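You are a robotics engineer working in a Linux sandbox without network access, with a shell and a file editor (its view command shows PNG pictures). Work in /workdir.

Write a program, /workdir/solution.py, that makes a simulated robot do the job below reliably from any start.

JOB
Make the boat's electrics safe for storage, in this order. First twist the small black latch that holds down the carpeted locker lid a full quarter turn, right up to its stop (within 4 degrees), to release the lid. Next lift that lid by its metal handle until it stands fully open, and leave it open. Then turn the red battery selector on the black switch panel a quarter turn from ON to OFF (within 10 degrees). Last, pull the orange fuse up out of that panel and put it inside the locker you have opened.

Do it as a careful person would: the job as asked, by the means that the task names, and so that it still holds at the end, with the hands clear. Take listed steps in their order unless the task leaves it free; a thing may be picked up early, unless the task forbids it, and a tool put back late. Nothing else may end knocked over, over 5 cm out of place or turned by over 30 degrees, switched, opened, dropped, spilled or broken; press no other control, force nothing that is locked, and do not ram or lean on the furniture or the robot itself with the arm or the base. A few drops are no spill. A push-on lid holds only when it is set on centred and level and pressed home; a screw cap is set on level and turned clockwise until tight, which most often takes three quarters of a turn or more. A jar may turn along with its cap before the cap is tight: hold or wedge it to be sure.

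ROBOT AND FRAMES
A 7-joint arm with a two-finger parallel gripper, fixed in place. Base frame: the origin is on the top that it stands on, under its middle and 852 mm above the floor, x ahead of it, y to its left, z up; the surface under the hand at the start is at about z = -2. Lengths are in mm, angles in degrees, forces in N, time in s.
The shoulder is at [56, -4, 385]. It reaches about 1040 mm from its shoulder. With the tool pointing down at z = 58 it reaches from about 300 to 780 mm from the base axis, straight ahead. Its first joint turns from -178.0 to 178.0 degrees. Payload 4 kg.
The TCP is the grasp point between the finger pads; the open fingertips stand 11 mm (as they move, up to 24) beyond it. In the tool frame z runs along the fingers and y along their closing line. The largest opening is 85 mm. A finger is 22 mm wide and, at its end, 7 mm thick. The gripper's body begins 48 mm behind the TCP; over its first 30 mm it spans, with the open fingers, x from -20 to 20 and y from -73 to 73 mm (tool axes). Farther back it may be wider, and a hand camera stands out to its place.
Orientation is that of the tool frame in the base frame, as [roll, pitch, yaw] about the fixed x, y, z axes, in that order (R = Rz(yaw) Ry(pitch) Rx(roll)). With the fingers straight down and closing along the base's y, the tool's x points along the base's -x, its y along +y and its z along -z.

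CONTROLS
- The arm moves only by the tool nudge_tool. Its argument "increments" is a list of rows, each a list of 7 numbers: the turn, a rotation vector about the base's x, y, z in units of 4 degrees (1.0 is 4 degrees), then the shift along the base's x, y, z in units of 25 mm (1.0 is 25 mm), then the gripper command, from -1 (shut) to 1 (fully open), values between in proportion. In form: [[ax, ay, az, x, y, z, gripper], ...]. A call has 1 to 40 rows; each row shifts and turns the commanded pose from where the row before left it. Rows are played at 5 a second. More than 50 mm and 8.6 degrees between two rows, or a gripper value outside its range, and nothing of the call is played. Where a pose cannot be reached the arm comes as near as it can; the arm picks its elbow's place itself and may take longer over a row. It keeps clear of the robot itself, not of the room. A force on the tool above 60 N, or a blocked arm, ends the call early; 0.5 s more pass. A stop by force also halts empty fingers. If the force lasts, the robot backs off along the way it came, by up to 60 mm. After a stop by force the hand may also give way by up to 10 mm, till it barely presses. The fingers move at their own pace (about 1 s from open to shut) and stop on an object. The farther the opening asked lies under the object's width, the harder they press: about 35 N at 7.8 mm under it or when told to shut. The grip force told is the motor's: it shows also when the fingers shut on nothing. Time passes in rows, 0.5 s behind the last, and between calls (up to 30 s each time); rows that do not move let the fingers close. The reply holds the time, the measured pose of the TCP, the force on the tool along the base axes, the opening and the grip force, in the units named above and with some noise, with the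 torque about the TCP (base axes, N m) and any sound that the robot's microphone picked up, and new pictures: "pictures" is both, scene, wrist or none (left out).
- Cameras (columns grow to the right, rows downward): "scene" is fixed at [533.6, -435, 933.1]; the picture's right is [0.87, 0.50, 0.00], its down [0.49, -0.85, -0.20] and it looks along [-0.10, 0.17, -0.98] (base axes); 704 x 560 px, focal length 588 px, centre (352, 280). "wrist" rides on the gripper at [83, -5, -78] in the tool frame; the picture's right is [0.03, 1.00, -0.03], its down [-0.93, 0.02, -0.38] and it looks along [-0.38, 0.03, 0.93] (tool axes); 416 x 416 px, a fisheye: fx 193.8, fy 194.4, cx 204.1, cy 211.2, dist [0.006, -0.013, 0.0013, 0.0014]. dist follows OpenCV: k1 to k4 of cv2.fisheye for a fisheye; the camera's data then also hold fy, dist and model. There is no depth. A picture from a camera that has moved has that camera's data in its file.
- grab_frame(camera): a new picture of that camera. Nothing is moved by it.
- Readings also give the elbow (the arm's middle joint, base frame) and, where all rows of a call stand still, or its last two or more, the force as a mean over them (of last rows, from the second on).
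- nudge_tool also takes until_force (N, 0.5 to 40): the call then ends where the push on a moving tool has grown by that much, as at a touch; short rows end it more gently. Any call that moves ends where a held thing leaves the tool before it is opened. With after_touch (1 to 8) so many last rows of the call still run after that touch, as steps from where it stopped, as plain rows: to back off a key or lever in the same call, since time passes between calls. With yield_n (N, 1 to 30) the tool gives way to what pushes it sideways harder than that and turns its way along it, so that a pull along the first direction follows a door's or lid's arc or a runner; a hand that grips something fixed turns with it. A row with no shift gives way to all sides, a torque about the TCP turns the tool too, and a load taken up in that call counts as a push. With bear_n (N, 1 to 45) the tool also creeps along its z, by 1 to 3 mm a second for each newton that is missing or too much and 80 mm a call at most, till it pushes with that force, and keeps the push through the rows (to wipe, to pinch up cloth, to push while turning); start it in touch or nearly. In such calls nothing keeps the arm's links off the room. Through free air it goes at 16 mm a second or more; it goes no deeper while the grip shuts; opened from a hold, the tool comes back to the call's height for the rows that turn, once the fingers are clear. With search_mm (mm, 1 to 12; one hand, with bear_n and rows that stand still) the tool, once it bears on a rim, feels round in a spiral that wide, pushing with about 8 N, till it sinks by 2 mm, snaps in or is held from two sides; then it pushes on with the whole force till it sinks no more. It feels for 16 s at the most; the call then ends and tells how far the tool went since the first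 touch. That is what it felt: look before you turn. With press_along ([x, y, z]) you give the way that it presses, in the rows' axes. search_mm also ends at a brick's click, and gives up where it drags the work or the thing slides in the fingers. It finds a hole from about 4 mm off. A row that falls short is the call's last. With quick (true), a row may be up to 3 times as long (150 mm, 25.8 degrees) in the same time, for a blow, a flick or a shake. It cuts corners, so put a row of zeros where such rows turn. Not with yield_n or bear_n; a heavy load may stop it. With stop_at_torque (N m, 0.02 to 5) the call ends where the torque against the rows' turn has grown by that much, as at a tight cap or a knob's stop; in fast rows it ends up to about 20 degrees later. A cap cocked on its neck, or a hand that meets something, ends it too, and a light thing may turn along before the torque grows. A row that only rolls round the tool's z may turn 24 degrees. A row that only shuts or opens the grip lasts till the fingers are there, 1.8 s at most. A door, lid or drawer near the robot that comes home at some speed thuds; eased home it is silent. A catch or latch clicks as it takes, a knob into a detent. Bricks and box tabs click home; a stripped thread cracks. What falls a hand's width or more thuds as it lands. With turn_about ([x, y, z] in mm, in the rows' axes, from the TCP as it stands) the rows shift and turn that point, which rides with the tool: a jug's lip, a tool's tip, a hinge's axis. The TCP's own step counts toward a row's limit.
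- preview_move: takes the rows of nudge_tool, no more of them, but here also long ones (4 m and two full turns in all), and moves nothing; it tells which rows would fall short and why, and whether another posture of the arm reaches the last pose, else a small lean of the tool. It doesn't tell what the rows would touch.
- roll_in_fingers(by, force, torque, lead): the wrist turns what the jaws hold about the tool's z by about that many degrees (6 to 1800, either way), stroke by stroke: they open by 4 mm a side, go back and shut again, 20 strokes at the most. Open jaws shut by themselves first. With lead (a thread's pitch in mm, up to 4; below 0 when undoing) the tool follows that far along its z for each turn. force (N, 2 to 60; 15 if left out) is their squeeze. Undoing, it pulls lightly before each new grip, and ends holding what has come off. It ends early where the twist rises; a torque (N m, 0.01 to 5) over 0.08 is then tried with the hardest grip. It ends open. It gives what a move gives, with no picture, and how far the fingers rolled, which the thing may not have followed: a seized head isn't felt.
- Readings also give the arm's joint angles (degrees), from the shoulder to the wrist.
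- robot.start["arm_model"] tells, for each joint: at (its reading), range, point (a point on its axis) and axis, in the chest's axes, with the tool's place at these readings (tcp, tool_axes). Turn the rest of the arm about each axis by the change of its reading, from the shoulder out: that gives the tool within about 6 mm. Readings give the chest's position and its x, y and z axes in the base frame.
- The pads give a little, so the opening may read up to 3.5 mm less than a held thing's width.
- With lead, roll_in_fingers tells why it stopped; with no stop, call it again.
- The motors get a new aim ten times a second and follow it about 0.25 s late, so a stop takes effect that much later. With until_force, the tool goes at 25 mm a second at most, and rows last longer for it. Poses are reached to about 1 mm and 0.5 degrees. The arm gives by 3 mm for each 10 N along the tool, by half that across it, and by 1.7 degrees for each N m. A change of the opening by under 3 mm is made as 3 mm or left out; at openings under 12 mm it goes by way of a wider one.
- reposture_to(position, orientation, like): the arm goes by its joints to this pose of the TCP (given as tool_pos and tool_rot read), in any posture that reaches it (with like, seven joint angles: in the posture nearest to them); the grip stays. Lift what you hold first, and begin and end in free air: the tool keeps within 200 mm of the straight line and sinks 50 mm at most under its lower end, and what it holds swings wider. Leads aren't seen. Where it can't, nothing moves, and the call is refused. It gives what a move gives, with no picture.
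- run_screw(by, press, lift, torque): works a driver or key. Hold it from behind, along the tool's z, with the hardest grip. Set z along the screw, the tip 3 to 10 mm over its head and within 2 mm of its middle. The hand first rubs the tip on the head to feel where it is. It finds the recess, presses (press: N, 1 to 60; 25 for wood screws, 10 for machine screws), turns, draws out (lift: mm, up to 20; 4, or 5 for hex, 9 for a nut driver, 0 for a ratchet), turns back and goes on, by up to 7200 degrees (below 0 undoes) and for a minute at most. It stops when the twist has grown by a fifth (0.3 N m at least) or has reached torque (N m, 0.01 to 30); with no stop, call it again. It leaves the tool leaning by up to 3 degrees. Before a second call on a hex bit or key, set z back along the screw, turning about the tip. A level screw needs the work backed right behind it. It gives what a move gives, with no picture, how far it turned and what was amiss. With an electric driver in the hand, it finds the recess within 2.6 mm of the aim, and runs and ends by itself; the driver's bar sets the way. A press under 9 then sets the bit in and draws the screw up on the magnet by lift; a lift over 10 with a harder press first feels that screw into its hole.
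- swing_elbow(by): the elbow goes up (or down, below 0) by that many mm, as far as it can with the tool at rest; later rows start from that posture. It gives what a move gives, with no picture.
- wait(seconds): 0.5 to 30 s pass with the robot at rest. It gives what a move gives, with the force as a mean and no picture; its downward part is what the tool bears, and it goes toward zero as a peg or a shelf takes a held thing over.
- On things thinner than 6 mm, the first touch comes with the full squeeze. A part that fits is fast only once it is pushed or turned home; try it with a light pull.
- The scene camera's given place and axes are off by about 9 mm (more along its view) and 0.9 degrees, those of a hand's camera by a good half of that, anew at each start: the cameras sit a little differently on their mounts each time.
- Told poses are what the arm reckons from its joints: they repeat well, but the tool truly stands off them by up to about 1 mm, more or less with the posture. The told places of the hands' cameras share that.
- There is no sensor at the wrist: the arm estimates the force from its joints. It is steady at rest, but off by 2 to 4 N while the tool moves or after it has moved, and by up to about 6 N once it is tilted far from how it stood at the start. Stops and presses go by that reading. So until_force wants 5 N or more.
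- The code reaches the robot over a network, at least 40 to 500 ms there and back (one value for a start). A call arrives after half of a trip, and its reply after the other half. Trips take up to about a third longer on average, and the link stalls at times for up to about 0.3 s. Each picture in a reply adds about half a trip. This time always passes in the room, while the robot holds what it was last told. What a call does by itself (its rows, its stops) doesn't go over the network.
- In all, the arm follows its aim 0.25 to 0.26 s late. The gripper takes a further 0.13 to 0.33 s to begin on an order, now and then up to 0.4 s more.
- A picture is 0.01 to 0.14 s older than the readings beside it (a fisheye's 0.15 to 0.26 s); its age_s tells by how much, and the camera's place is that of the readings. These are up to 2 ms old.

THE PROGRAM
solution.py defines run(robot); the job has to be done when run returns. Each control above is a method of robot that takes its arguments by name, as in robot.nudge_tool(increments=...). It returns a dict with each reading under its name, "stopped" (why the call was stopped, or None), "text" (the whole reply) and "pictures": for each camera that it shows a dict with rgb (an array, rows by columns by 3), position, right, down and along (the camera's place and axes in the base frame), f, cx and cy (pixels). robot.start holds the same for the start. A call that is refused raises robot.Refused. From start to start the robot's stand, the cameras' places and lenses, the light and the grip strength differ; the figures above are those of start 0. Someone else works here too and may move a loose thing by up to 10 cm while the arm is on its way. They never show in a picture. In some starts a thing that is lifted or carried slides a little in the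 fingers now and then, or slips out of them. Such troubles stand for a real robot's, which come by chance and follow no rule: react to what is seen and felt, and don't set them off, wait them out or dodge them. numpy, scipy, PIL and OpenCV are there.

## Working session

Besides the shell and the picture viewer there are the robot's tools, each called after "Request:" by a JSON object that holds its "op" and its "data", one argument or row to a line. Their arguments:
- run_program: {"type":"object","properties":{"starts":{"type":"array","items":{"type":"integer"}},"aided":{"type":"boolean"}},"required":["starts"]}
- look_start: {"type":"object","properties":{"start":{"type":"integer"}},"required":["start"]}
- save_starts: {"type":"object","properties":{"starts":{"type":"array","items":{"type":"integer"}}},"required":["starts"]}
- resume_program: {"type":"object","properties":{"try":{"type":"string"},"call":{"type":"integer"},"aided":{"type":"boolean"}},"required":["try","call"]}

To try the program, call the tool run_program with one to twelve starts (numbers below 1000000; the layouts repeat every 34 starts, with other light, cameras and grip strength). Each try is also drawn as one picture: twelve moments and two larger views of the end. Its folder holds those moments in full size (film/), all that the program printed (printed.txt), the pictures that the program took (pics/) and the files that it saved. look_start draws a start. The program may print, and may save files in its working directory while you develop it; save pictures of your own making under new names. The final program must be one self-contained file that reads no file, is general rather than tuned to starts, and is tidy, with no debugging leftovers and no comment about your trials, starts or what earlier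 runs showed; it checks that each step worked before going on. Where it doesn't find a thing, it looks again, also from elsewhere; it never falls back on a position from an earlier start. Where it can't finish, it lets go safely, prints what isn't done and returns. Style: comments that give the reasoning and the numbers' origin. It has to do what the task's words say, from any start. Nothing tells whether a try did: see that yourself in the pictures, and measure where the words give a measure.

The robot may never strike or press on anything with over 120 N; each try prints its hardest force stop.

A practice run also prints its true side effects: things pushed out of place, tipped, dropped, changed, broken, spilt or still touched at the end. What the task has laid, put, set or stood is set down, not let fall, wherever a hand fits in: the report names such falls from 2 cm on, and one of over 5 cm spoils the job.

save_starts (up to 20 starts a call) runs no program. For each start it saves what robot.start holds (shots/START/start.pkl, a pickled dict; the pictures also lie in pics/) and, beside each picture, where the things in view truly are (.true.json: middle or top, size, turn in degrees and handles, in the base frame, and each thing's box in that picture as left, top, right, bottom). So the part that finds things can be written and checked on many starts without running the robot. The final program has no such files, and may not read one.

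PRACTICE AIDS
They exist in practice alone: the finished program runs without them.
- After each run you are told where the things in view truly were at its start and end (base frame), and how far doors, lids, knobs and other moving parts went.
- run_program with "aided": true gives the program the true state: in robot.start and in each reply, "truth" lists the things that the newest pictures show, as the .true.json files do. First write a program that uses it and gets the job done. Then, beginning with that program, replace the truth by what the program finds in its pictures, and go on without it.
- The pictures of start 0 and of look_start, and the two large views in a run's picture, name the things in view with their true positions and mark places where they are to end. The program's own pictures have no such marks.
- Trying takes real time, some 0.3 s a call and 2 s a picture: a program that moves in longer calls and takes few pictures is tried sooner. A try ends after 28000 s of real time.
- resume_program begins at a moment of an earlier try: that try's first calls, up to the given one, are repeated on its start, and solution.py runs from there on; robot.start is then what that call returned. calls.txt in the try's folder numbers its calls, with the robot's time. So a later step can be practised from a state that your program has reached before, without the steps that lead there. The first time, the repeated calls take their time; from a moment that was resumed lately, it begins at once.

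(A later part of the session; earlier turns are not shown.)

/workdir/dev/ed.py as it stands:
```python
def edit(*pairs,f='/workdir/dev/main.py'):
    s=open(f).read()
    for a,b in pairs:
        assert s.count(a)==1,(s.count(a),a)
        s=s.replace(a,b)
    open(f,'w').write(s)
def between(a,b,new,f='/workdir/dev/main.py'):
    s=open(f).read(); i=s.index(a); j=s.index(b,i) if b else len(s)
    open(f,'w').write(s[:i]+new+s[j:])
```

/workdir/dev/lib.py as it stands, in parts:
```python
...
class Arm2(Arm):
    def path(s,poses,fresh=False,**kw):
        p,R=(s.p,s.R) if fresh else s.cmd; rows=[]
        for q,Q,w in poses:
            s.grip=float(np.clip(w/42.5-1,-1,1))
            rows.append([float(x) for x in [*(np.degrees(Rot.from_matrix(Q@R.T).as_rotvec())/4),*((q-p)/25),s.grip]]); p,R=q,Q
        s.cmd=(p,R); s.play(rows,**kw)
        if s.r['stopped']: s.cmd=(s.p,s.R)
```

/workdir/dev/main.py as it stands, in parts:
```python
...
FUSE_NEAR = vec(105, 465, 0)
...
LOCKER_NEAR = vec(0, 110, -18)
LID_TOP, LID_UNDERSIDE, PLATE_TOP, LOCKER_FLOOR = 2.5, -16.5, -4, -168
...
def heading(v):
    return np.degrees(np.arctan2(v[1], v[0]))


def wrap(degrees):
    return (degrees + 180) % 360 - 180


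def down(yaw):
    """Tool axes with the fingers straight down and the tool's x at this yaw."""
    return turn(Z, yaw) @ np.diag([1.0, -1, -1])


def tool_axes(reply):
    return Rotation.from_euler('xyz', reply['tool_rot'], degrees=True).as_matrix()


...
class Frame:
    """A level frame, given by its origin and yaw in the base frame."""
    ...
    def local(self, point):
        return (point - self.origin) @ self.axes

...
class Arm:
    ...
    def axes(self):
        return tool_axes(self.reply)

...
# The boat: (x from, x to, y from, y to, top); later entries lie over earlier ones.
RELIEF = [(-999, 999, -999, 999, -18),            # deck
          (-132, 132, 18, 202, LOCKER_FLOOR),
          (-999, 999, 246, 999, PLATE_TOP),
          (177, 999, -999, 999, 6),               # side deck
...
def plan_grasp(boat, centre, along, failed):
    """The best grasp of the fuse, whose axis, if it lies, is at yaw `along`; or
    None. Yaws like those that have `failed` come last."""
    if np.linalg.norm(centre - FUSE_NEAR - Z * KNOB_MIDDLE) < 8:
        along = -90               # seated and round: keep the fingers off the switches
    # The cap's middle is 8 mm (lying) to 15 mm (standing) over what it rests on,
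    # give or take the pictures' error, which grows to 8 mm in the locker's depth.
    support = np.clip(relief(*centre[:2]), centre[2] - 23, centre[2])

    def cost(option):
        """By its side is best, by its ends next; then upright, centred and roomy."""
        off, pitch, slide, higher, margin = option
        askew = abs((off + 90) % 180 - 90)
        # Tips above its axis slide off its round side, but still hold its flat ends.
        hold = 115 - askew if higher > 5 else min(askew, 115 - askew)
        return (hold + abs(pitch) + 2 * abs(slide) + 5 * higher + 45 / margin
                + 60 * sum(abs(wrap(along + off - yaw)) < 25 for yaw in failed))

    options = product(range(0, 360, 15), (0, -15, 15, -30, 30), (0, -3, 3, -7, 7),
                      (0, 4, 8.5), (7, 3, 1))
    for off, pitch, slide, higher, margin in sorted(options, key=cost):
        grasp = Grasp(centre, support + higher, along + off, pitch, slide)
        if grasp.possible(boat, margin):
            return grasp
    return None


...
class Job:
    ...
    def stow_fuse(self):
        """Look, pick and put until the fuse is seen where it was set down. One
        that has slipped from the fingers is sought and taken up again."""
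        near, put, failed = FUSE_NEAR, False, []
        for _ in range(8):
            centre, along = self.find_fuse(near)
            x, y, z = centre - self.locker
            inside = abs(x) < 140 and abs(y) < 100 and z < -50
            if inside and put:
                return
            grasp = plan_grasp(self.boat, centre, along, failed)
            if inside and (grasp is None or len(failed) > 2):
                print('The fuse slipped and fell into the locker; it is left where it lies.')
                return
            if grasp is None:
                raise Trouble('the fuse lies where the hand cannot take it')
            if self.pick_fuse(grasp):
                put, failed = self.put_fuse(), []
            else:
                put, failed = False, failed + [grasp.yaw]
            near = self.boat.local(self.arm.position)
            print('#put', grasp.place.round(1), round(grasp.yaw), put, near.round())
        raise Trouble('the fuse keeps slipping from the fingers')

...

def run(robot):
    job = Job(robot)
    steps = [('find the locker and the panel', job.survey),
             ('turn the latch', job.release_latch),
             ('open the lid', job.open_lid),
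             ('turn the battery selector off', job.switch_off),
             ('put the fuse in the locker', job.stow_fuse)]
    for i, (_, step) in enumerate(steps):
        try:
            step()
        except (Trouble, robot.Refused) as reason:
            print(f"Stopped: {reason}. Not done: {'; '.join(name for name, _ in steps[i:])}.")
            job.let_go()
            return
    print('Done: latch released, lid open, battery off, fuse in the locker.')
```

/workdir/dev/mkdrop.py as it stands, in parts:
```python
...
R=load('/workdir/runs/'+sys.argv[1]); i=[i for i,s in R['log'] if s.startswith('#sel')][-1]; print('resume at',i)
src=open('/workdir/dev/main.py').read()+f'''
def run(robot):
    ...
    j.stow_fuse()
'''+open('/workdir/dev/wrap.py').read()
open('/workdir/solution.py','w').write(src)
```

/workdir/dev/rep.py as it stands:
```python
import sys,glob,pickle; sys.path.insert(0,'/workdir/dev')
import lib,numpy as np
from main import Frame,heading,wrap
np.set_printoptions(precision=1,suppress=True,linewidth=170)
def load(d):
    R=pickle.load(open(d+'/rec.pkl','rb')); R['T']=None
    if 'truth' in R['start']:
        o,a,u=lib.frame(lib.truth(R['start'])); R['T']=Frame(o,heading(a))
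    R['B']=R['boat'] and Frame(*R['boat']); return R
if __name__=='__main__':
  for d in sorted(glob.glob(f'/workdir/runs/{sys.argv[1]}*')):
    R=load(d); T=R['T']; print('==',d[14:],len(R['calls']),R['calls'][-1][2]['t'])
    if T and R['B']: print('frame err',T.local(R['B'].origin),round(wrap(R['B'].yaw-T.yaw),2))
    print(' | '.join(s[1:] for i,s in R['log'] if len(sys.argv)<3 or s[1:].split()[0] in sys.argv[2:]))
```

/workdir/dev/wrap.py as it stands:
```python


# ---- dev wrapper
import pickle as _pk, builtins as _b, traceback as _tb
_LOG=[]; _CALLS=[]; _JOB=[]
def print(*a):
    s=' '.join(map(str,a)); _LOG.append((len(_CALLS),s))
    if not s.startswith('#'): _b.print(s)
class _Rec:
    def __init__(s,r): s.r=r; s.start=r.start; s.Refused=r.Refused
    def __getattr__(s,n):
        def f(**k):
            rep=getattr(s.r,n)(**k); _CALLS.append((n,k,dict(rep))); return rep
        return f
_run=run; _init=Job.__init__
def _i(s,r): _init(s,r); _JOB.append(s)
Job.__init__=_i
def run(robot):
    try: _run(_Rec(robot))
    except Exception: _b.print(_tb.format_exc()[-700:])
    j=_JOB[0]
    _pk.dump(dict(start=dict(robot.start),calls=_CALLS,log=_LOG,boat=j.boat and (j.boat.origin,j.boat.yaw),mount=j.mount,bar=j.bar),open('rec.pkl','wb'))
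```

Request:
{"op": "run_program", "data": {
  "starts": [190440,465698],
  "aided": true
}}

```text
start 190440: the program ran to its end; ended at 196 s after 117 calls; force stops 0; side effects: none; picture: runs/043_start190440/film.png
truly, at the start (base frame, mm): locker latch middle [464.0, -247.0, 11.0], turned to 0.0 degrees (shut 0.0, open 90.0); deck locker lid middle [601.0, -259.0, -7.0], turned to -0.0 degrees (shut 0.0, open 100.0); battery switch middle [505.0, -65.0, 22.0], turned to 90.0 degrees (shut 0.0, open 90.0); orange fuse middle [399.0, 51.0, 26.0], turned 139.0 degrees; locker lamp switch middle [467.0, 1.0, 29.0], turned to -0.0 degrees (shut 0.0, open 36.0); stern lamp switch middle [433.0, 30.0, 29.0], turned to -0.0 degrees (shut 0.0, open 36.0); rivet setter lever middle [173.0, 135.0, 167.0], turned to -0.0 degrees (shut 0.0, open 45.0)
truly, at the end (base frame, mm): locker latch middle [463.0, -235.0, 11.0], turned to 90.0 degrees (shut 0.0, open 90.0); deck locker lid middle [694.0, -339.0, 110.0], turned to 100.0 degrees (shut 0.0, open 100.0); battery switch middle [505.0, -65.0, 22.0], turned to -0.0 degrees (shut 0.0, open 90.0); orange fuse middle [572.0, -294.0, -156.0], turned -143.0 degrees; lidded deck locker top [602.0, -260.0, -168.0], turned 139.0 degrees; locker lamp switch middle [467.0, 1.0, 29.0], turned to -0.0 degrees (shut 0.0, open 36.0); stern lamp switch middle [433.0, 30.0, 29.0], turned to -0.0 degrees (shut 0.0, open 36.0)
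truly, parts that move: locker latch turns from 0 (shut) to 90 (open) degrees: 0 at the start, 0 to 90 on the way, 90 at the end; deck locker lid turns from 0 (shut) to 100 (open) degrees: -0 at the start, -0 to 100 on the way, 100 at the end; battery switch turns from 0 (shut) to 90 (open) degrees: 90 at the start, -0 to 90 on the way, -0 at the end; locker lamp switch turns from 0 (shut) to 36 (open) degrees: -0 at the start, -0 to -0 on the way, -0 at the end; stern lamp switch turns from 0 (shut) to 36 (open) degrees: -0 at the start, -0 to -0 on the way, -0 at the end; rivet setter lever turns from 0 (shut) to 45 (open) degrees: -0 at the start, -0 to -0 on the way, -0 at the end; port upper drawer slides from 0 (shut) to 200 (open) mm: 39.5 at the start, 39.5 to 39.5 on the way, 39.5 at the end
Done: latch released, lid open, battery off, fuse in the locker.

start 465698: the program ran to its end; ended at 195 s after 117 calls; force stops 0; side effects: none; picture: runs/043_start465698/film.png
truly, at the start (base frame, mm): locker latch middle [458.0, -364.0, 7.0], turned to 0.0 degrees (shut 0.0, open 90.0); deck locker lid middle [593.0, -393.0, -11.0], turned to -0.0 degrees (shut 0.0, open 100.0); battery switch middle [524.0, -189.0, 18.0], turned to 90.0 degrees (shut 0.0, open 90.0); orange fuse middle [435.0, -59.0, 22.0], turned 132.0 degrees; stern lamp switch middle [465.0, -85.0, 25.0], turned to -0.0 degrees (shut 0.0, open 36.0); locker lamp switch middle [495.0, -118.0, 25.0], turned to -0.0 degrees (shut 0.0, open 36.0); rivet setter lever middle [221.0, 54.0, 163.0], turned to -0.0 degrees (shut 0.0, open 45.0); spent mandrel middle [294.0, 118.0, 17.0], turned 108.0 degrees; mandrel tray middle [279.0, 112.0, 20.0], turned 111.0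 degrees
truly, at the end (base frame, mm): locker latch middle [459.0, -351.0, 7.0], turned to 90.0 degrees (shut 0.0, open 90.0); deck locker lid middle [675.0, -485.0, 106.0], turned to 100.0 degrees (shut 0.0, open 100.0); battery switch middle [524.0, -189.0, 18.0], turned to -0.0 degrees (shut 0.0, open 90.0); orange fuse middle [560.0, -425.0, -160.0], turned -138.0 degrees; lidded deck locker top [594.0, -395.0, -172.0], turned 132.0 degrees; locker lamp switch middle [495.0, -118.0, 25.0], turned to -0.0 degrees (shut 0.0, open 36.0); stern lamp switch middle [465.0, -85.0, 25.0], turned to -0.0 degrees (shut 0.0, open 36.0)
truly, parts that move: locker latch turns from 0 (shut) to 90 (open) degrees: 0 at the start, 0 to 90 on the way, 90 at the end; deck locker lid turns from 0 (shut) to 100 (open) degrees: -0 at the start, -0 to 100 on the way, 100 at the end; battery switch turns from 0 (shut) to 90 (open) degrees: 90 at the start, -0 to 90 on the way, -0 at the end; stern lamp switch turns from 0 (shut) to 36 (open) degrees: -0 at the start, -0 to -0 on the way, -0 at the end; locker lamp switch turns from 0 (shut) to 36 (open) degrees: -0 at the start, -0 to -0 on the way, -0 at the end; rivet setter lever turns from 0 (shut) to 45 (open) degrees: -0 at the start, -0 to -0 on the way, -0 at the end
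Done: latch released, lid open, battery off, fuse in the locker.
```

```bash
cd /workdir && cat > dev/mkres.py <<'E'
import sys; sys.path.insert(0,'/workdir/dev')
from rep import *
R=load('/workdir/runs/'+sys.argv[1])
src=open('/workdir/dev/main.py').read().replace("near, put, failed = FUSE_NEAR, False, []","near, put, failed = self.boat.local(self.arm.position), False, []")+f'''
def run(robot):
    j=Job(robot); j.boat=B=Frame(np.array({R['boat'][0].tolist()}),{R['boat'][1]}); j.mount=np.array({R['mount'].tolist()}); j.locker=LOCKER_NEAR; arm=j.arm; arm.opening=0
    print('start',B.local(arm.position).round(),robot.start['text'][:400])
    j.stow_fuse()
'''+open('/workdir/dev/wrap.py').read()
open('/workdir/solution.py','w').write(src)
E
cat > dev/fz.py <<'E'
import sys; sys.path.insert(0,'/workdir/dev')
from rep import *
from main import tool_axes
R=load('/workdir/runs/'+sys.argv[1]) if 0 else pickle.load(open('/workdir/runs/'+sys.argv[1]+'/rec.pkl','rb'))
B=Frame(*R['boat']); i0=int(sys.argv[2]) if len(sys.argv)>2 else 0
for i,(n,k,r) in enumerate(R['calls']):
    if i<i0: continue
    for j,s in R['log']:
        if j==i: print('    ',s[:200])
    f=[t for t in r.get('truth',[]) if t['name']=='orange fuse']
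    a=B.axes.T@tool_axes(r)
    print(i,B.local(np.array(r['tool_pos'])),round(heading(a[:,0])),round(np.degrees(np.arcsin(a[2,0]))),'w',r['gripper_width'],'F',np.array(r['contact_force']).round(),(r['stopped'] or '')[:30],(B.local(np.array(f[0]['centre'])),f[0].get('tilt')) if f and r['pictures'] else '')
E
python dev/rep.py 043 fuse put locker; python dev/mkres.py 043_start190440
```

```text
== 043_start190440 117 195.4
frame err [-0.3 -1.3 -0.2] 0.06
locker 0.46 [ -0.2 110.5 -18. ] | fuse 85 [array([106.1, 464.5,  31.9])] | put [106.1 464.5  47.9] -90 True [ -45.  110. -104.] | fuse 85 [array([ -44.4,  109.8, -152.7])]
== 043_start465698 117 194.5
frame err [ 0.2 -0.1 -0.6] 0.1
locker 0.41 [ -0.5 110.  -18. ] | fuse 85 [array([104.8, 464.4,  32.9])] | put [104.8 464.4  47.9] -90 True [ -44.  110. -105.] | fuse 85 [array([ -44.7,  109.7, -149.1])]
```

Request:
{"op": "resume_program", "data": {
  "try": "042_start190440",
  "call": 108,
  "aided": true
}}

```text
start 190440: the program ran to its end; ended at 320 s after 83 calls; force stops 0; side effects: none; picture: runs/044_start190440/film.png
truly, at the start (base frame, mm): locker latch middle [464.0, -247.0, 11.0], turned to 0.0 degrees (shut 0.0, open 90.0); deck locker lid middle [601.0, -259.0, -7.0], turned to -0.0 degrees (shut 0.0, open 100.0); battery switch middle [505.0, -65.0, 22.0], turned to 90.0 degrees (shut 0.0, open 90.0); orange fuse middle [399.0, 51.0, 26.0], turned 139.0 degrees; locker lamp switch middle [467.0, 1.0, 29.0], turned to -0.0 degrees (shut 0.0, open 36.0); stern lamp switch middle [433.0, 30.0, 29.0], turned to -0.0 degrees (shut 0.0, open 36.0); rivet setter lever middle [173.0, 135.0, 167.0], turned to -0.0 degrees (shut 0.0, open 45.0)
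truly, at the end (base frame, mm): locker latch middle [463.0, -235.0, 11.0], turned to 90.0 degrees (shut 0.0, open 90.0); deck locker lid middle [694.0, -339.0, 110.0], turned to 100.0 degrees (shut 0.0, open 100.0); battery switch middle [505.0, -65.0, 22.0], turned to -0.0 degrees (shut 0.0, open 90.0); orange fuse middle [568.0, -299.0, -160.0], turned 140.0 degrees; lidded deck locker top [602.0, -260.0, -168.0], turned 139.0 degrees; locker lamp switch middle [467.0, 1.0, 29.0], turned to -0.0 degrees (shut 0.0, open 36.0); stern lamp switch middle [433.0, 30.0, 29.0], turned to -0.0 degrees (shut 0.0, open 36.0)
truly, parts that move: locker latch turns from 0 (shut) to 90 (open) degrees: 0 at the start, 0 to 90 on the way, 90 at the end; deck locker lid turns from 0 (shut) to 100 (open) degrees: -0 at the start, -0 to 100 on the way, 100 at the end; battery switch turns from 0 (shut) to 90 (open) degrees: 90 at the start, -0 to 90 on the way, -0 at the end; locker lamp switch turns from 0 (shut) to 36 (open) degrees: -0 at the start, -0 to -0 on the way, -0 at the end; stern lamp switch turns from 0 (shut) to 36 (open) degrees: -0 at the start, -0 to -0 on the way, -0 at the end; rivet setter lever turns from 0 (shut) to 45 (open) degrees: -0 at the start, -0 to -0 on the way, -0 at the end; port upper drawer slides from 0 (shut) to 200 (open) mm: 39.5 at the start, 39.5 to 39.5 on the way, 39.5 at the end
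start [ -45.  110. -128.] t: 185.3
tool_pos: [572.4, -294.6, -128.7]
tool_rot: [-180.0, 0.1, 49.6]
contact_force: [-0.6, -0.4, 0.5]
wrist_torque: [0.17, -0.05, -0.05]
gripper_width: 0.0
grasp_force: 72.8
joint angles: [-45.8, 88.4, -35.8, 63.1, 56.2, 44.8, 47.5]
elbow: [347.9, -306.0, 400.9]
joints allow a turn about the tool's z of: [290.0, -130.0]
chest position: [0.1, 0.0, 384.9]
chest axes: [[1.0, 0.0, 0.0], [0.0, 1.0,
```

```bash
cd /workdir && python dev/fz.py 044_start190440 | cut -c1-170
```

```text
     start [ -45.  110. -128.] t: 185.3
tool_pos: [572.4, -294.6, -128.7]
tool_rot: [-180.0, 0.1, 49.6]
contact_force: [-0.6, -0.4, 0.5]
wrist_torque: [0.17, -0.05, -0.05]
gripper_width: 0.0
grasp_force: 7
0 [-45.8 110.   85.3] 0 0 w 0.0 F [ 0. -3.  0.]  
1 [-127.3  155.    85.6] 0 0 w 0.0 F [-1. -2.  1.]  
2 [-128.1  154.6   84. ] 0 0 w 0.0 F [-0. -2.  0.]  
3 [-128.1  154.5   84.2] 0 0 w 0.0 F [-0. -2.  0.]  (array([ -40.2,  112.9, -160.8]), 90)
4 [-127.8  110.7   83.7] 0 0 w 0.0 F [-0. -1.  1.]  
5 [-127.8  109.1   85.5] 0 0 w 0.0 F [-1.  0.  2.]  
6 [-127.8  109.3   85.3] 0 0 w 0.0 F [-1.  0.  2.]  (array([ -40.2,  112.9, -160.8]), 90)
     #fuse 85 [array([ -40.1,  109.3, -156. ])]
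7 [-127.9  109.3   85.3] 0 0 w 36.1 F [-1.  0.  2.]  
8 [-40.  109.8  85.6] 5 -1 w 36.1 F [-2. -1.  1.]  
9 [-39.7 109.   85.6] 5 0 w 36.1 F [-2. -2.  2.]  
10 [-40.3 109.6  84.3] 5 0 w 36.1 F [-1. -2.  3.]  
11 [ -40.5  109.1 -111.3] 5 0 w 36.1 F [ 0. -3.  1.]  
12 [ -39.7  110.1 -140.7] 5 0 w 36.1 F [-0. -0.  0.]  
13 [ -40.2  109.9 -140.7] 5 0 w 24.0 F [-1.  1.  1.]  
14 [ -40.4  109.1 -115.1] 5 0 w 24.0 F [-2. -1.  2.]  
15 [-41.  109.8 -29.3] 5 0 w 0.0 F [-1. -2. -1.] stopped in row 4: the held thi 
16 [-40.3 109.8 -29.5] 5 0 w 0.0 F [-1. -1. -0.]  
17 [-39.9 109.3 -29. ] 5 0 w 0.0 F [-1. -1. -0.]  
     #put [ -40.1  109.3 -141.1] 365 False [-40. 109. -29.]
18 [-40.  110.   85.4] 5 0 w 0.0 F [-1. -0.  1.]  
19 [-123.5  154.4   85.1] 0 0 w 0.0 F [-0. -3.  0.]  
20 [-122.6  155.    84.8] 0 0 w 0.0 F [ 1. -2. -0.]  
21 [-122.6  155.    85.2] 0 0 w 0.0 F [ 1. -2. -0.]  (array([ -38. ,   31.9, -159.8]), 90)
22 [-123.4  110.6   84.7] 0 0 w 0.0 F [-2. -2.  3.]  
23 [-122.2  109.    84.7] 0 0 w 0.0 F [-2. -2.  2.]  
24 [-122.2  109.    84.8] 0 0 w 0.0 F [-1. -2.  2.]  (array([ -38. ,   31.9, -159.8]), 90)
     #fuse 85 [array([ -37.9,   33.2, -160. ])]
25 [-121.1  154.8   85.2] 0 0 w 0.0 F [-2. -2.  2.]  
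26 [-121.3  155.6   85.3] 0 0 w 0.0 F [-1. -2.  2.]  
27 [-121.3  155.6   85.3] 0 0 w 0.0 F [-1. -1.  1.]  (array([ -38. ,   31.9, -159.8]), 90)
28 [-119.9  110.2   84.2] 0 0 w 0.0 F [ 0. -1. -0.]  
29 [-121.2  109.8   85.8] 0 0 w 0.0 F [-1. -0. -2.]  
30 [-121.1  110.1   85.4] 0 0 w 0.0 F [-0. -1. -2.]  (array([ -38. ,   31.9, -159.8]), 90)
     #fuse 85 [array([ -38.5,   32.9, -160.5])]
31 [-121.5  109.8   85.6] 0 0 w 36.1 F [ 0. -1. -2.]  
32 [-46.4 127.3  85.3] 95 0 w 36.1 F [-1. -1. -2.]  
33 [-47.  128.1  85.2] 95 0 w 36.1 F [-1. -1. -3.]  
34 [-39.6  47.8  84.6] 95 -15 w 36.1 F [ 0.  0. -1.]  
35 [ -39.5   47.9 -100.6] 95 -15 w 36.1 F [ 0. -1.  2.]  
36 [ -39.5   47.5 -130.5] 95 -15 w 36.1 F [-2. -1.  0.]  
37 [ -39.4   47.3 -129.1] 95 -15 w 0.0 F [-2. -2.  3.]  
38 [ -40.1   47.6 -122.4] 95 -15 w 0.0 F [-0. -3. -0.] stopped in row 3: the held thi 
39 [ -40.1   47.4 -122.5] 95 -15 w 0.0 F [-1. -2. -0.]  
40 [-40.2  47.7  65.8] 95 -15 w 0.0 F [ 0. -3.  2.]  
41 [-47.  128.1  64.9] 95 0 w 0.0 F [-1.  0.  1.]  
42 [-46.9 127.9  64.8] 95 0 w 0.0 F [-2.  0.  1.]  
     #put [ -39.8   47.9 -130.5] 95 False [-47. 128.  65.]
43 [-46.8 128.1  85.1] 95 0 w 0.0 F [-0. -0. -1.]  
44 [-130.5  172.7   85.2] 0 0 w 0.0 F [ 2. -1.  1.]  
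45 [-129.4  173.2   85.4] 0 0 w 0.0 F [ 0. -1.  1.]  
46 [-129.2  173.1   85.2] 0 0 w 0.0 F [ 0. -2.  1.]  (array([ -37.3,   32.6, -159.8]), 90)
47 [-129.9  127.3   84.7] 0 0 w 0.0 F [-2. -1.  3.]  
48 [-129.6  127.7   86.3] 0 0 w 0.0 F [-2. -1.  3.]  
49 [-129.6  127.8   85. ] 0 0 w 0.0 F [-3. -2.  2.]  (array([ -37.3,   32.6, -159.8]), 90)
     #fuse 85 [array([ -37.6,   32.8, -158.4])]
50 [-121.2  155.3   85.8] 1 0 w 0.0 F [-0. -2.  0.]  
51 [-120.6  155.5   84.8] 0 0 w 0.0 F [ 0. -2.  0.]  
52 [-120.2  154.8   84.2] 0 0 w 0.0 F [ 0. -2.  0.]  (array([ -37.3,   32.6, -159.8]), 90)
53 [-119.8  110.3   84.8] 0 0 w 0.0 F [-1. -0.  1.]  
54 [-121.9  109.9   84.6] 0 0 w 0.0 F [-2. -1.  1.]  
55 [-121.6  110.1   84.4] 0 0 w 0.0 F [-2. -1.  1.]  (array([ -37.3,   32.6, -159.8]), 90)
     #fuse 85 [array([ -37.6,   34.2, -155.6])]
56 [-121.7  110.    84.4] 0 0 w 36.1 F [-2. -1.  2.]  
57 [-41.3 126.1  85. ] 92 0 w 36.1 F [-2. -2.  1.]  
58 [-41.6 125.9  85.1] 92 0 w 36.1 F [-1. -2.  0.]  
59 [-37.4  45.3  84.9] 93 -15 w 36.1 F [ 0. -3.  2.]  
60 [ -38.8   46.  -109.3] 92 -15 w 36.1 F [-2. -1. -0.]  
61 [ -37.9   44.1 -139.1] 92 -15 w 36.1 F [-1. -2.  1.]  
62 [ -38.    44.3 -139.2] 93 -15 w 15.6 F [-1. -2.  1.]  
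63 [ -38.    45.6 -113.7] 93 -15 w 15.6 F [ 2. -3.  1.]  
64 [-37.6  44.7  65.3] 93 -15 w 15.6 F [ 0. -3.  0.]  
65 [-42.3 126.   64.9] 92 0 w 15.6 F [-2. -3.  1.]  
66 [-41.9 125.8  64.6] 92 0 w 15.6 F [-2. -3.  1.]  
67 [-41.8 126.2  64.9] 0 0 w 15.6 F [-1. -1. -1.]  
68 [-41.6 126.   65.3] 0 0 w 15.6 F [-1. -1. -1.]  
69 [ -45.3  110.1 -113.5] 0 0 w 15.6 F [-1. -1. -0.]  
70 [ -45.3  110.  -113.4] 0 0 w 15.6 F [-1. -2. -1.]  
71 [ -44.6  109.7 -134. ] 0 0 w 15.6 F [-2. -3. -0.] stopped in row 13: the force o 
72 [ -44.8  109.4 -134. ] 0 0 w 15.6 F [-2. -2.  0.] stopped in row 3: the force on 
73 [ -44.5  109.7 -134. ] 0 0 w 15.6 F [-2. -2.  0.]  
74 [ -44.6  109.7 -134.1] 0 0 w 36.1 F [-2. -2.  0.]  
75 [ -45.2  110.3 -103.3] 0 0 w 36.1 F [-2. -2. -1.]  
     #put [ -38.1   45.7 -139. ] 452 True [ -45.  110. -103.]
76 [-45.3 110.6  85.1] 0 0 w 36.1 F [-1. -0. -2.]  
77 [-128.1  154.6   84.9] 0 0 w 36.1 F [-0. -0.  1.]  
78 [-128.2  154.8   84. ] 0 0 w 36.1 F [-1. -0.  1.]  
79 [-128.1  154.9   83.8] 0 0 w 36.1 F [-1. -0.  1.]  (array([ -51.1,  110.2, -159.8]), 90)
80 [-127.8  111.2   84.4] 0 0 w 36.1 F [ 0. -2. -1.]  
81 [-128.8  109.8   84.9] 0 0 w 36.1 F [ 0. -2. -0.]  
82 [-128.4  109.7   85.3] 0 0 w 36.1 F [ 1. -2.  0.]  (array([ -51.1,  110.2, -159.8]), 90)
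```

```bash
cd /workdir && ls -d runs/*start26 runs/*start28; for d in runs/*start26 runs/*start28; do echo == $d; wc -l < $d/calls.txt; cat $d/printed.txt | tail -3 | cut -c1-200; done; cat > solution.py <<'E'
def run(robot):
    print(robot.start['tool_pos'], robot.start['gripper_width'], robot.start['stopped'])
    print([l for l in robot.start['text'].splitlines() if 'sound' in l or 'thud' in l])
E
```

```text
runs/022_start26
runs/022_start28
runs/023_start26
runs/024_start26
runs/024_start28
runs/028_start26
runs/029_start28
runs/030_start26
== runs/022_start26
147
Done: latch released, lid open, battery off, fuse in the locker.
== runs/023_start26
113
== runs/024_start26
117
Done: latch released, lid open, battery off, fuse in the locker.
== runs/028_start26
187
    raise Trouble('the fuse is nowhere to be seen')
<run_path>.Trouble: the fuse is nowhere to be seen

== runs/030_start26
394
6 ([72, 469, 24], 180) [ 72 468  26] 0 0.0 True 15.6 30
7 ([6, 451, 8], 180) [  7 451  10] 0 0.0 True 15.6 24
8 ([194, 518, 10], 90) [191 519   5] 0 0.0 True 16.1 55
== runs/022_start28
180
Stopped: the fuse is nowhere to be seen. Not done: put the fuse in the locker.
== runs/024_start28
117
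Done: latch released, lid open, battery off, fuse in the locker.
== runs/029_start28
135
The fuse slipped and fell into the locker; it is left where it lies.
```

Request:
{"op": "resume_program", "data": {
  "try": "042_start465698",
  "call": 104
}}

```text
start 465698: the program ran to its end; ended at 178 s after 0 calls; force stops 0; side effects: none; picture: runs/045_start465698/film.png
truly, at the start (base frame, mm): locker latch middle [458.0, -364.0, 7.0], turned to 0.0 degrees (shut 0.0, open 90.0); deck locker lid middle [593.0, -393.0, -11.0], turned to -0.0 degrees (shut 0.0, open 100.0); battery switch middle [524.0, -189.0, 18.0], turned to 90.0 degrees (shut 0.0, open 90.0); orange fuse middle [435.0, -59.0, 22.0], turned 132.0 degrees; stern lamp switch middle [465.0, -85.0, 25.0], turned to -0.0 degrees (shut 0.0, open 36.0); locker lamp switch middle [495.0, -118.0, 25.0], turned to -0.0 degrees (shut 0.0, open 36.0); rivet setter lever middle [221.0, 54.0, 163.0], turned to -0.0 degrees (shut 0.0, open 45.0); spent mandrel middle [294.0, 118.0, 17.0], turned 108.0 degrees; mandrel tray middle [279.0, 112.0, 20.0], turned 111.0 degrees
truly, at the end (base frame, mm): locker latch middle [459.0, -351.0, 7.0], turned to 90.0 degrees (shut 0.0, open 90.0); deck locker lid middle [675.0, -485.0, 106.0], turned to 100.0 degrees (shut 0.0, open 100.0); battery switch middle [524.0, -189.0, 18.0], turned to -0.0 degrees (shut 0.0, open 90.0); orange fuse middle [484.0, -444.0, -164.0], turned -46.0 degrees; lidded deck locker top [594.0, -395.0, -172.0], turned 132.0 degrees; locker lamp switch middle [495.0, -118.0, 25.0], turned to -0.0 degrees (shut 0.0, open 36.0); stern lamp switch middle [465.0, -85.0, 25.0], turned to -0.0 degrees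 (shut 0.0, open 36.0)
truly, parts that move: locker latch turns from 0 (shut) to 90 (open) degrees: 0 at the start, 0 to 90 on the way, 90 at the end; deck locker lid turns from 0 (shut) to 100 (open) degrees: -0 at the start, -0 to 100 on the way, 100 at the end; battery switch turns from 0 (shut) to 90 (open) degrees: 90 at the start, -0 to 90 on the way, -0 at the end; stern lamp switch turns from 0 (shut) to 36 (open) degrees: -0 at the start, -0 to -0 on the way, -0 at the end; locker lamp switch turns from 0 (shut) to 36 (open) degrees: -0 at the start, -0 to -0 on the way, -0 at the end; rivet setter lever turns from 0 (shut) to 45 (open) degrees: -0 at the start, -0 to -0 on the way, -0 at the end
[558.5, -423.0, -25.9] 0.0 stopped in row 14: the held thing left the tool; the commanded pose is now the measured one
['heard: thud']
```

```bash
cd /workdir && python dev/fz.py 022_start26 92 | cut -c1-150 | head -60
```

```text
92 [107.7 464.   85.5] -90 0 w 35.6 F [ 0.  0. -0.]  
93 [108.4 464.   85. ] -90 0 w 35.6 F [0. 1. 0.]  
94 [107.9 464.   77.4] -90 0 w 35.6 F [-0.  0.  1.]  
95 [108.2 464.4  49. ] -90 0 w 35.6 F [0. 1. 1.]  
96 [107.8 464.3  49. ] -90 0 w 16.1 F [0. 1. 0.]  
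97 [107.6 464.   74.3] -90 0 w 16.1 F [-1.  1.  0.]  
98 [108.1 464.2  73.9] -90 0 w 16.1 F [-1.  0.  0.]  
99 [108.3 464.6  74. ] -90 0 w 16.1 F [-1.  0.  0.]  
100 [-20.5 444.4  74.2] 0 0 w 16.1 F [-1.  1.  0.]  
101 [-19.6 444.8  73.4] 0 0 w 16.1 F [-1.  0. -0.]  
102 [-19.7 444.8  73.3] 0 0 w 16.1 F [-0.  0. -0.]  
103 [  5.1 169.6  73.3] 0 0 w 16.1 F [-1.  0.  0.]  
104 [  4.5 169.5  65.5] 0 0 w 16.1 F [-1.  0.  0.]  
105 [  4.5 169.7  65.4] 0 0 w 16.1 F [-1.  0. -1.]  
106 [-45.6 110.2  64.2] 0 0 w 0.0 F [-0. -1. -1.] stopped in row 3: the held thi 
107 [-45.5 110.1  64.4] 0 0 w 0.0 F [-0. -1. -1.]  
     #put [108.  464.1  47.9] -90 False [-45. 110.  64.]
108 [-46.3 110.3  84.1] 0 0 w 0.0 F [-1. -0. -0.]  
109 [-127.6  155.4   85.7] 0 0 w 0.0 F [-2.  2.  0.]  
110 [-128.8  154.    84.4] 0 0 w 0.0 F [-1.  2.  0.]  
111 [-128.8  154.3   84.4] 0 0 w 0.0 F [-1.  2.  0.]  
112 [-128.6  110.6   84.1] 0 0 w 0.0 F [-1.  0. -1.]  
113 [-128.7  110.5   85.5] 0 0 w 0.0 F [-1.  0. -1.]  
114 [-128.7  110.5   85.4] 0 0 w 0.0 F [-1.  0. -1.]  
     #fuse 85 [array([ -61.3,  110.1, -158.3])]
115 [-144.   154.9   85.6] 0 0 w 0.0 F [-1.  0. -0.]  
116 [-143.8  154.9   84.3] 0 0 w 0.0 F [-0.  2.  0.]  
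117 [-144.2  154.9   84.5] 0 0 w 0.0 F [0. 1. 0.]  
118 [-144.   110.5   84.5] 0 0 w 0.0 F [-1.  0. -1.]  
119 [-144.2  109.6   84.5] 0 0 w 0.0 F [-0.  1. -0.]  
120 [-144.5  109.6   84.6] 0 0 w 0.0 F [-0.  1. -0.]  
     #fuse 85 [array([ -61.8,  109.9, -160.6])]
121 [-144.4  109.5   85.5] 0 0 w 36.1 F [-0.  1. -1.]  
122 [-62.3 109.5  84.9] -2 0 w 36.1 F [-1.  0.  1.]  
123 [-61.7 110.5  84.9] -3 0 w 36.1 F [-1.  1.  0.]  
124 [-61.7 109.5  85.3] -2 0 w 36.1 F [-2.  1.  0.]  
125 [ -61.7  110.2 -111.4] -2 0 w 36.1 F [-1. -0.  2.]  
126 [ -62.4  110.  -142.2] -3 0 w 36.1 F [-1.  1.  0.]  
127 [ -62.3  109.8 -141.2] -3 0 w 15.6 F [-1.  1.  0.]  
128 [ -62.2  110.  -115.9] -3 0 w 15.6 F [-0.  1. -0.]  
129 [-61.9 110.7  64.2] -3 0 w 15.6 F [0. 0. 0.]  
130 [-62.2 109.1  63.6] -3 0 w 15.6 F [ 0.  0. -0.]  
131 [-62.5 109.1  63.9] -3 0 w 15.6 F [1. 0. 0.]  
132 [-45.5 110.2  63.9] 0 0 w 15.6 F [ 2.  1. -1.]  
133 [ -45.7  109.5 -112.8] 0 0 w 15.6 F [-0.  1. -0.]  
134 [ -45.8  109.7 -112.9] 0 0 w 15.6 F [-0.  1.  0.]  
135 [ -45.4  108.8 -140.8] 0 0 w 15.6 F [0. 1. 1.] stopped in row 17: the force o 
136 [ -45.3  108.6 -140.8] 0 0 w 15.6 F [-0.  1.  0.] stopped in row 3: the force on 
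137 [ -45.6  109.3 -140.5] 0 0 w 15.6 F [-1.  1.  0.]  
138 [ -45.   109.7 -141.1] 0 0 w 36.3 F [-1.  1.  0.]  
139 [ -45.6  109.9 -111. ] 0 0 w 36.3 F [ 0. -0. -1.]  
     #put [ -61.8  109.9 -141.1] 358 True [ -46.  110. -111.]
140 [-45.6 110.2  84.7] 0 0 w 36.3 F [ 1.  1. -1.]  
141 [-127.8  153.4   85.1] 0 0 w 36.3 F [-1.  1.  1.]  
142 [-128.4  155.2   84.4] 0 0 w 36.3 F [-1.  0.  1.]  
143 [-128.3  155.1   84.6] 0 0 w 36.3 F [-1. -0.  1.]  
144 [-130.   110.2   85.5] 0 0 w 36.3 F [-2. -1. -0.]  
145 [-127.7  110.7   84.5] 0 0 w 36.3 F [-1. -0. -1.]  
146 [-127.8  110.8   84.1] 0 0 w 36.3 F [-1. -0. -1.]  
```

Request:
{"op": "resume_program", "data": {
  "try": "022_start26",
  "call": 147
}}

```text
start 26: the program ran to its end; ended at 282 s after 0 calls; force stops 0; side effects: fuse holder/cap was dropped, not set down; orange fuse was let fall 5 cm into its place; picture: runs/046_start26/film.png
truly, at the start (base frame, mm): locker latch middle [355.0, 468.0, 14.0], turned to 0.0 degrees (shut 0.0, open 90.0); deck locker lid middle [390.0, 601.0, -3.0], turned to -0.0 degrees (shut 0.0, open 100.0); battery switch middle [183.0, 540.0, 26.0], turned to 90.0 degrees (shut 0.0, open 90.0); orange fuse middle [50.0, 456.0, 30.0], turned -140.0 degrees; locker lamp switch middle [112.0, 513.0, 33.0], turned to -0.0 degrees (shut 0.0, open 36.0); stern lamp switch middle [77.0, 485.0, 33.0], turned to -0.0 degrees (shut 0.0, open 36.0); rivet setter lever middle [-71.0, 246.0, 171.0], turned to -0.0 degrees (shut 0.0, open 45.0)
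truly, at the end (base frame, mm): locker latch middle [343.0, 469.0, 14.0], turned to 90.0 degrees (shut 0.0, open 90.0); deck locker lid middle [485.0, 680.0, 113.0], turned to 100.0 degrees (shut 0.0, open 100.0); battery switch middle [183.0, 540.0, 26.0], turned to -0.0 degrees (shut 0.0, open 90.0); orange fuse middle [419.0, 568.0, -157.0], turned -142.0 degrees; lidded deck locker top [392.0, 602.0, -165.0], turned -140.0 degrees; locker lamp switch middle [112.0, 513.0, 33.0], turned to -0.0 degrees (shut 0.0, open 36.0); stern lamp switch middle [77.0, 485.0, 33.0], turned to -0.0 degrees (shut 0.0, open 36.0)
truly, parts that move: locker latch turns from 0 (shut) to 90 (open) degrees: 0 at the start, 0 to 90 on the way, 90 at the end; deck locker lid turns from 0 (shut) to 100 (open) degrees: -0 at the start, -0 to 100 on the way, 100 at the end; battery switch turns from 0 (shut) to 90 (open) degrees: 90 at the start, -0 to 90 on the way, -0 at the end; locker lamp switch turns from 0 (shut) to 36 (open) degrees: -0 at the start, -0 to -0 on the way, -0 at the end; stern lamp switch turns from 0 (shut) to 36 (open) degrees: -0 at the start, -0 to -0 on the way, -0 at the end; rivet setter lever turns from 0 (shut) to 45 (open) degrees: -0 at the start, -0 to -0 on the way, -0 at the end; port upper drawer slides from 0 (shut) to 200 (open) mm: 39 at the start, 39 to 39 on the way, 39 at the end
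[472.9, 502.3, 87.4] 36.3 None
[]
```

Request:
{"op": "resume_program", "data": {
  "try": "022_start26",
  "call": 114
}}

```text
start 26: the program ran to its end; ended at 220 s after 0 calls; force stops 0; side effects: fuse holder/cap was dropped, not set down; orange fuse was let fall 5 cm into its place; picture: runs/047_start26/film.png
truly, at the start (base frame, mm): locker latch middle [355.0, 468.0, 14.0], turned to 0.0 degrees (shut 0.0, open 90.0); deck locker lid middle [390.0, 601.0, -3.0], turned to -0.0 degrees (shut 0.0, open 100.0); battery switch middle [183.0, 540.0, 26.0], turned to 90.0 degrees (shut 0.0, open 90.0); orange fuse middle [50.0, 456.0, 30.0], turned -140.0 degrees; locker lamp switch middle [112.0, 513.0, 33.0], turned to -0.0 degrees (shut 0.0, open 36.0); stern lamp switch middle [77.0, 485.0, 33.0], turned to -0.0 degrees (shut 0.0, open 36.0); rivet setter lever middle [-71.0, 246.0, 171.0], turned to -0.0 degrees (shut 0.0, open 45.0)
truly, at the end (base frame, mm): locker latch middle [343.0, 469.0, 14.0], turned to 90.0 degrees (shut 0.0, open 90.0); deck locker lid middle [485.0, 680.0, 113.0], turned to 100.0 degrees (shut 0.0, open 100.0); battery switch middle [183.0, 540.0, 26.0], turned to -0.0 degrees (shut 0.0, open 90.0); orange fuse middle [430.0, 555.0, -157.0], turned -145.0 degrees; lidded deck locker top [392.0, 602.0, -165.0], turned -140.0 degrees; locker lamp switch middle [112.0, 513.0, 33.0], turned to -0.0 degrees (shut 0.0, open 36.0); stern lamp switch middle [77.0, 485.0, 33.0], turned to -0.0 degrees (shut 0.0, open 36.0)
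truly, parts that move: locker latch turns from 0 (shut) to 90 (open) degrees: 0 at the start, 0 to 90 on the way, 90 at the end; deck locker lid turns from 0 (shut) to 100 (open) degrees: -0 at the start, -0 to 100 on the way, 100 at the end; battery switch turns from 0 (shut) to 90 (open) degrees: 90 at the start, -0 to 90 on the way, -0 at the end; locker lamp switch turns from 0 (shut) to 36 (open) degrees: -0 at the start, -0 to -0 on the way, -0 at the end; stern lamp switch turns from 0 (shut) to 36 (open) degrees: -0 at the start, -0 to -0 on the way, -0 at the end; rivet setter lever turns from 0 (shut) to 45 (open) degrees: -0 at the start, -0 to -0 on the way, -0 at the end; port upper drawer slides from 0 (shut) to 200 (open) mm: 39 at the start, 39 to 39 on the way, 39 at the end
[473.4, 501.9, 88.7] 0.0 None
[]
```

```bash
cd /workdir && cp dev/main.py dev/main_v1.py && python - <<'E'
import sys; sys.path.insert(0,'dev')
from ed import *
edit(('''        """Look, pick and put until the fuse is seen where it was set down. One
        that has slipped from the fingers is sought and taken up again."""
''','''        """Look, pick and put until the fuse is seen in the locker. One that has
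        slipped from the fingers is sought and taken up again, unless it landed
        in the locker: lifting it anew would not undo that fall, only risk another."""
'''),
('''            inside = abs(x) < 140 and abs(y) < 100 and z < -50
            if inside and put:
                return
            grasp = plan_grasp(self.boat, centre, along, failed)
            if inside and (grasp is None or len(failed) > 2):
                print('The fuse slipped and fell into the locker; it is left where it lies.')
                return
''','''            if abs(x) < 140 and abs(y) < 100 and z < -50:     # within the rim and well under it
                if not put:
                    print('The fuse was not set down: it slipped and fell into the locker.')
                return
            grasp = plan_grasp(self.boat, centre, along, failed)
'''),
('''    # give or take the pictures' error, which grows to 8 mm in the locker's depth.
''','''    # give or take 8 mm for the pictures' error.
'''),
('''RELIEF = [(-999, 999, -999, 999, -18),            # deck
          (-132, 132, 18, 202, LOCKER_FLOOR),
''','''RELIEF = [(-999, 999, -999, 999, -18),            # deck, with the locker's mouth
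'''))
E
diff dev/main_v1.py dev/main.py; cat runs/0{2[5-9],3[0-2]}_*/printed.txt | grep -E " (True|False) " | awk '{n=NF; print $(n-2), int($(n-1)+.5)}' | sort | uniq -c; python dev/mkres.py 043_start190440
```

```text
552,553c552
< RELIEF = [(-999, 999, -999, 999, -18),            # deck
<           (-132, 132, 18, 202, LOCKER_FLOOR),
---
> RELIEF = [(-999, 999, -999, 999, -18),            # deck, with the locker's mouth
606c605
<     # give or take the pictures' error, which grows to 8 mm in the locker's depth.
---
>     # give or take 8 mm for the pictures' error.
964,965c963,965
<         """Look, pick and put until the fuse is seen where it was set down. One
<         that has slipped from the fingers is sought and taken up again."""
---
>         """Look, pick and put until the fuse is seen in the locker. One that has
>         slipped from the fingers is sought and taken up again, unless it landed
>         in the locker: lifting it anew would not undo that fall, only risk another."""
970,971c970,972
<             inside = abs(x) < 140 and abs(y) < 100 and z < -50
<             if inside and put:
---
>             if abs(x) < 140 and abs(y) < 100 and z < -50:     # within the rim and well under it
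>                 if not put:
>                     print('The fuse was not set down: it slipped and fell into the locker.')
974,976d974
<             if inside and (grasp is None or len(failed) > 2):
<                 print('The fuse slipped and fell into the locker; it is left where it lies.')
<                 return
      1 True 15
     18 True 16
      2 True 22
      5 True 24
```

Request:
{"op": "resume_program", "data": {
  "try": "042_start190440",
  "call": 108
}}

```text
start 190440: the program ran to its end; ended at 193 s after 7 calls; force stops 0; side effects: none; picture: runs/048_start190440/film.png
truly, at the start (base frame, mm): locker latch middle [464.0, -247.0, 11.0], turned to 0.0 degrees (shut 0.0, open 90.0); deck locker lid middle [601.0, -259.0, -7.0], turned to -0.0 degrees (shut 0.0, open 100.0); battery switch middle [505.0, -65.0, 22.0], turned to 90.0 degrees (shut 0.0, open 90.0); orange fuse middle [399.0, 51.0, 26.0], turned 139.0 degrees; locker lamp switch middle [467.0, 1.0, 29.0], turned to -0.0 degrees (shut 0.0, open 36.0); stern lamp switch middle [433.0, 30.0, 29.0], turned to -0.0 degrees (shut 0.0, open 36.0); rivet setter lever middle [173.0, 135.0, 167.0], turned to -0.0 degrees (shut 0.0, open 45.0)
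truly, at the end (base frame, mm): locker latch middle [463.0, -235.0, 11.0], turned to 90.0 degrees (shut 0.0, open 90.0); deck locker lid middle [694.0, -339.0, 110.0], turned to 100.0 degrees (shut 0.0, open 100.0); battery switch middle [505.0, -65.0, 22.0], turned to -0.0 degrees (shut 0.0, open 90.0); orange fuse middle [573.0, -289.0, -161.0], turned -128.0 degrees; lidded deck locker top [602.0, -260.0, -168.0], turned 139.0 degrees; locker lamp switch middle [467.0, 1.0, 29.0], turned to -0.0 degrees (shut 0.0, open 36.0); stern lamp switch middle [433.0, 30.0, 29.0], turned to -0.0 degrees (shut 0.0, open 36.0)
truly, parts that move: locker latch turns from 0 (shut) to 90 (open) degrees: 0 at the start, 0 to 90 on the way, 90 at the end; deck locker lid turns from 0 (shut) to 100 (open) degrees: -0 at the start, -0 to 100 on the way, 100 at the end; battery switch turns from 0 (shut) to 90 (open) degrees: 90 at the start, -0 to 90 on the way, -0 at the end; locker lamp switch turns from 0 (shut) to 36 (open) degrees: -0 at the start, -0 to -0 on the way, -0 at the end; stern lamp switch turns from 0 (shut) to 36 (open) degrees: -0 at the start, -0 to -0 on the way, -0 at the end; rivet setter lever turns from 0 (shut) to 45 (open) degrees: -0 at the start, -0 to -0 on the way, -0 at the end
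start [ -45.  110. -128.] t: 185.3
tool_pos: [572.4, -294.6, -128.7]
tool_rot: [-180.0, 0.1, 49.6]
contact_force: [-0.6, -0.4, 0.5]
wrist_torque: [0.17, -0.05, -0.05]
gripper_width: 0.0
grasp_force: 72.8
joint angles: [-45.8, 88.4, -35.8, 63.1, 56.2, 44.8, 47.5]
elbow: [347.9, -306.0, 400.9]
joints allow a turn about the tool's z of: [290.0, -130.0]
chest position: [0.1, 0.0, 384.9]
chest axes: [[1.0, 0.0, 0.0], [0.0, 1.0,
The fuse was not set down: it slipped and fell into the locker.
```

```bash
cd /workdir && grep -v "print('#" dev/main.py > solution.py && python -c "import ast;ast.parse(open('solution.py').read())" && awk 'length>100' solution.py | wc -l && grep -nE "truth|pickle|open\(" solution.py; md5sum solution.py; cp solution.py dev/final_v2.py; sed -n '/def stow_fuse/,$p' solution.py; ls runs | tail -3; python - <<'E'
import random,os,re
used={int(re.search(r'start(\d+)',d).group(1)) for d in os.listdir('runs') if 'start' in d}|{int(d) for d in os.listdir('shots') if d.isdigit()}
random.seed(5521)
res=list(range(34)); random.shuffle(res)
out=[random.randrange(3000,29000)*34+r for r in res]
print(out[:12]);print(out[12:24]);print(set(out)&used)
E
```

```text
0
59ea452de7a94146618929ea687e3dd6  solution.py
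    def stow_fuse(self):
        """Look, pick and put until the fuse is seen in the locker. One that has
        slipped from the fingers is sought and taken up again, unless it landed
        in the locker: lifting it anew would not undo that fall, only risk another."""
        near, put, failed = FUSE_NEAR, False, []
        for _ in range(8):
            centre, along = self.find_fuse(near)
            x, y, z = centre - self.locker
            if abs(x) < 140 and abs(y) < 100 and z < -50:     # within the rim and well under it
                if not put:
                    print('The fuse was not set down: it slipped and fell into the locker.')
                return
            grasp = plan_grasp(self.boat, centre, along, failed)
            if grasp is None:
                raise Trouble('the fuse lies where the hand cannot take it')
            if self.pick_fuse(grasp):
                put, failed = self.put_fuse(), []
            else:
                put, failed = False, failed + [grasp.yaw]
            near = self.boat.local(self.arm.position)
        raise Trouble('the fuse keeps slipping from the fingers')

    def let_go(self):
        """Leave nothing in the hand, and the hand clear of the boat."""
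        if self.boat is not None:
            if self.holding():
                self.set_down()
            self.arm.rise(self.boat.origin[2] + OVER_LID)


def run(robot):
    job = Job(robot)
    steps = [('find the locker and the panel', job.survey),
             ('turn the latch', job.release_latch),
             ('open the lid', job.open_lid),
             ('turn the battery selector off', job.switch_off),
             ('put the fuse in the locker', job.stow_fuse)]
    for i, (_, step) in enumerate(steps):
        try:
            step()
        except (Trouble, robot.Refused) as reason:
            print(f"Stopped: {reason}. Not done: {'; '.join(name for name, _ in steps[i:])}.")
            job.let_go()
            return
    print('Done: latch released, lid open, battery off, fuse in the locker.')
046_start26
047_start26
048_start190440
[604139, 620702, 320596, 472336, 397405, 200821, 277871, 705915, 550187, 261905, 434871, 317445]
[555182, 104755, 377678, 185995, 444008, 292548, 793183, 741356, 185236, 451160, 559056, 790924]
set()
```

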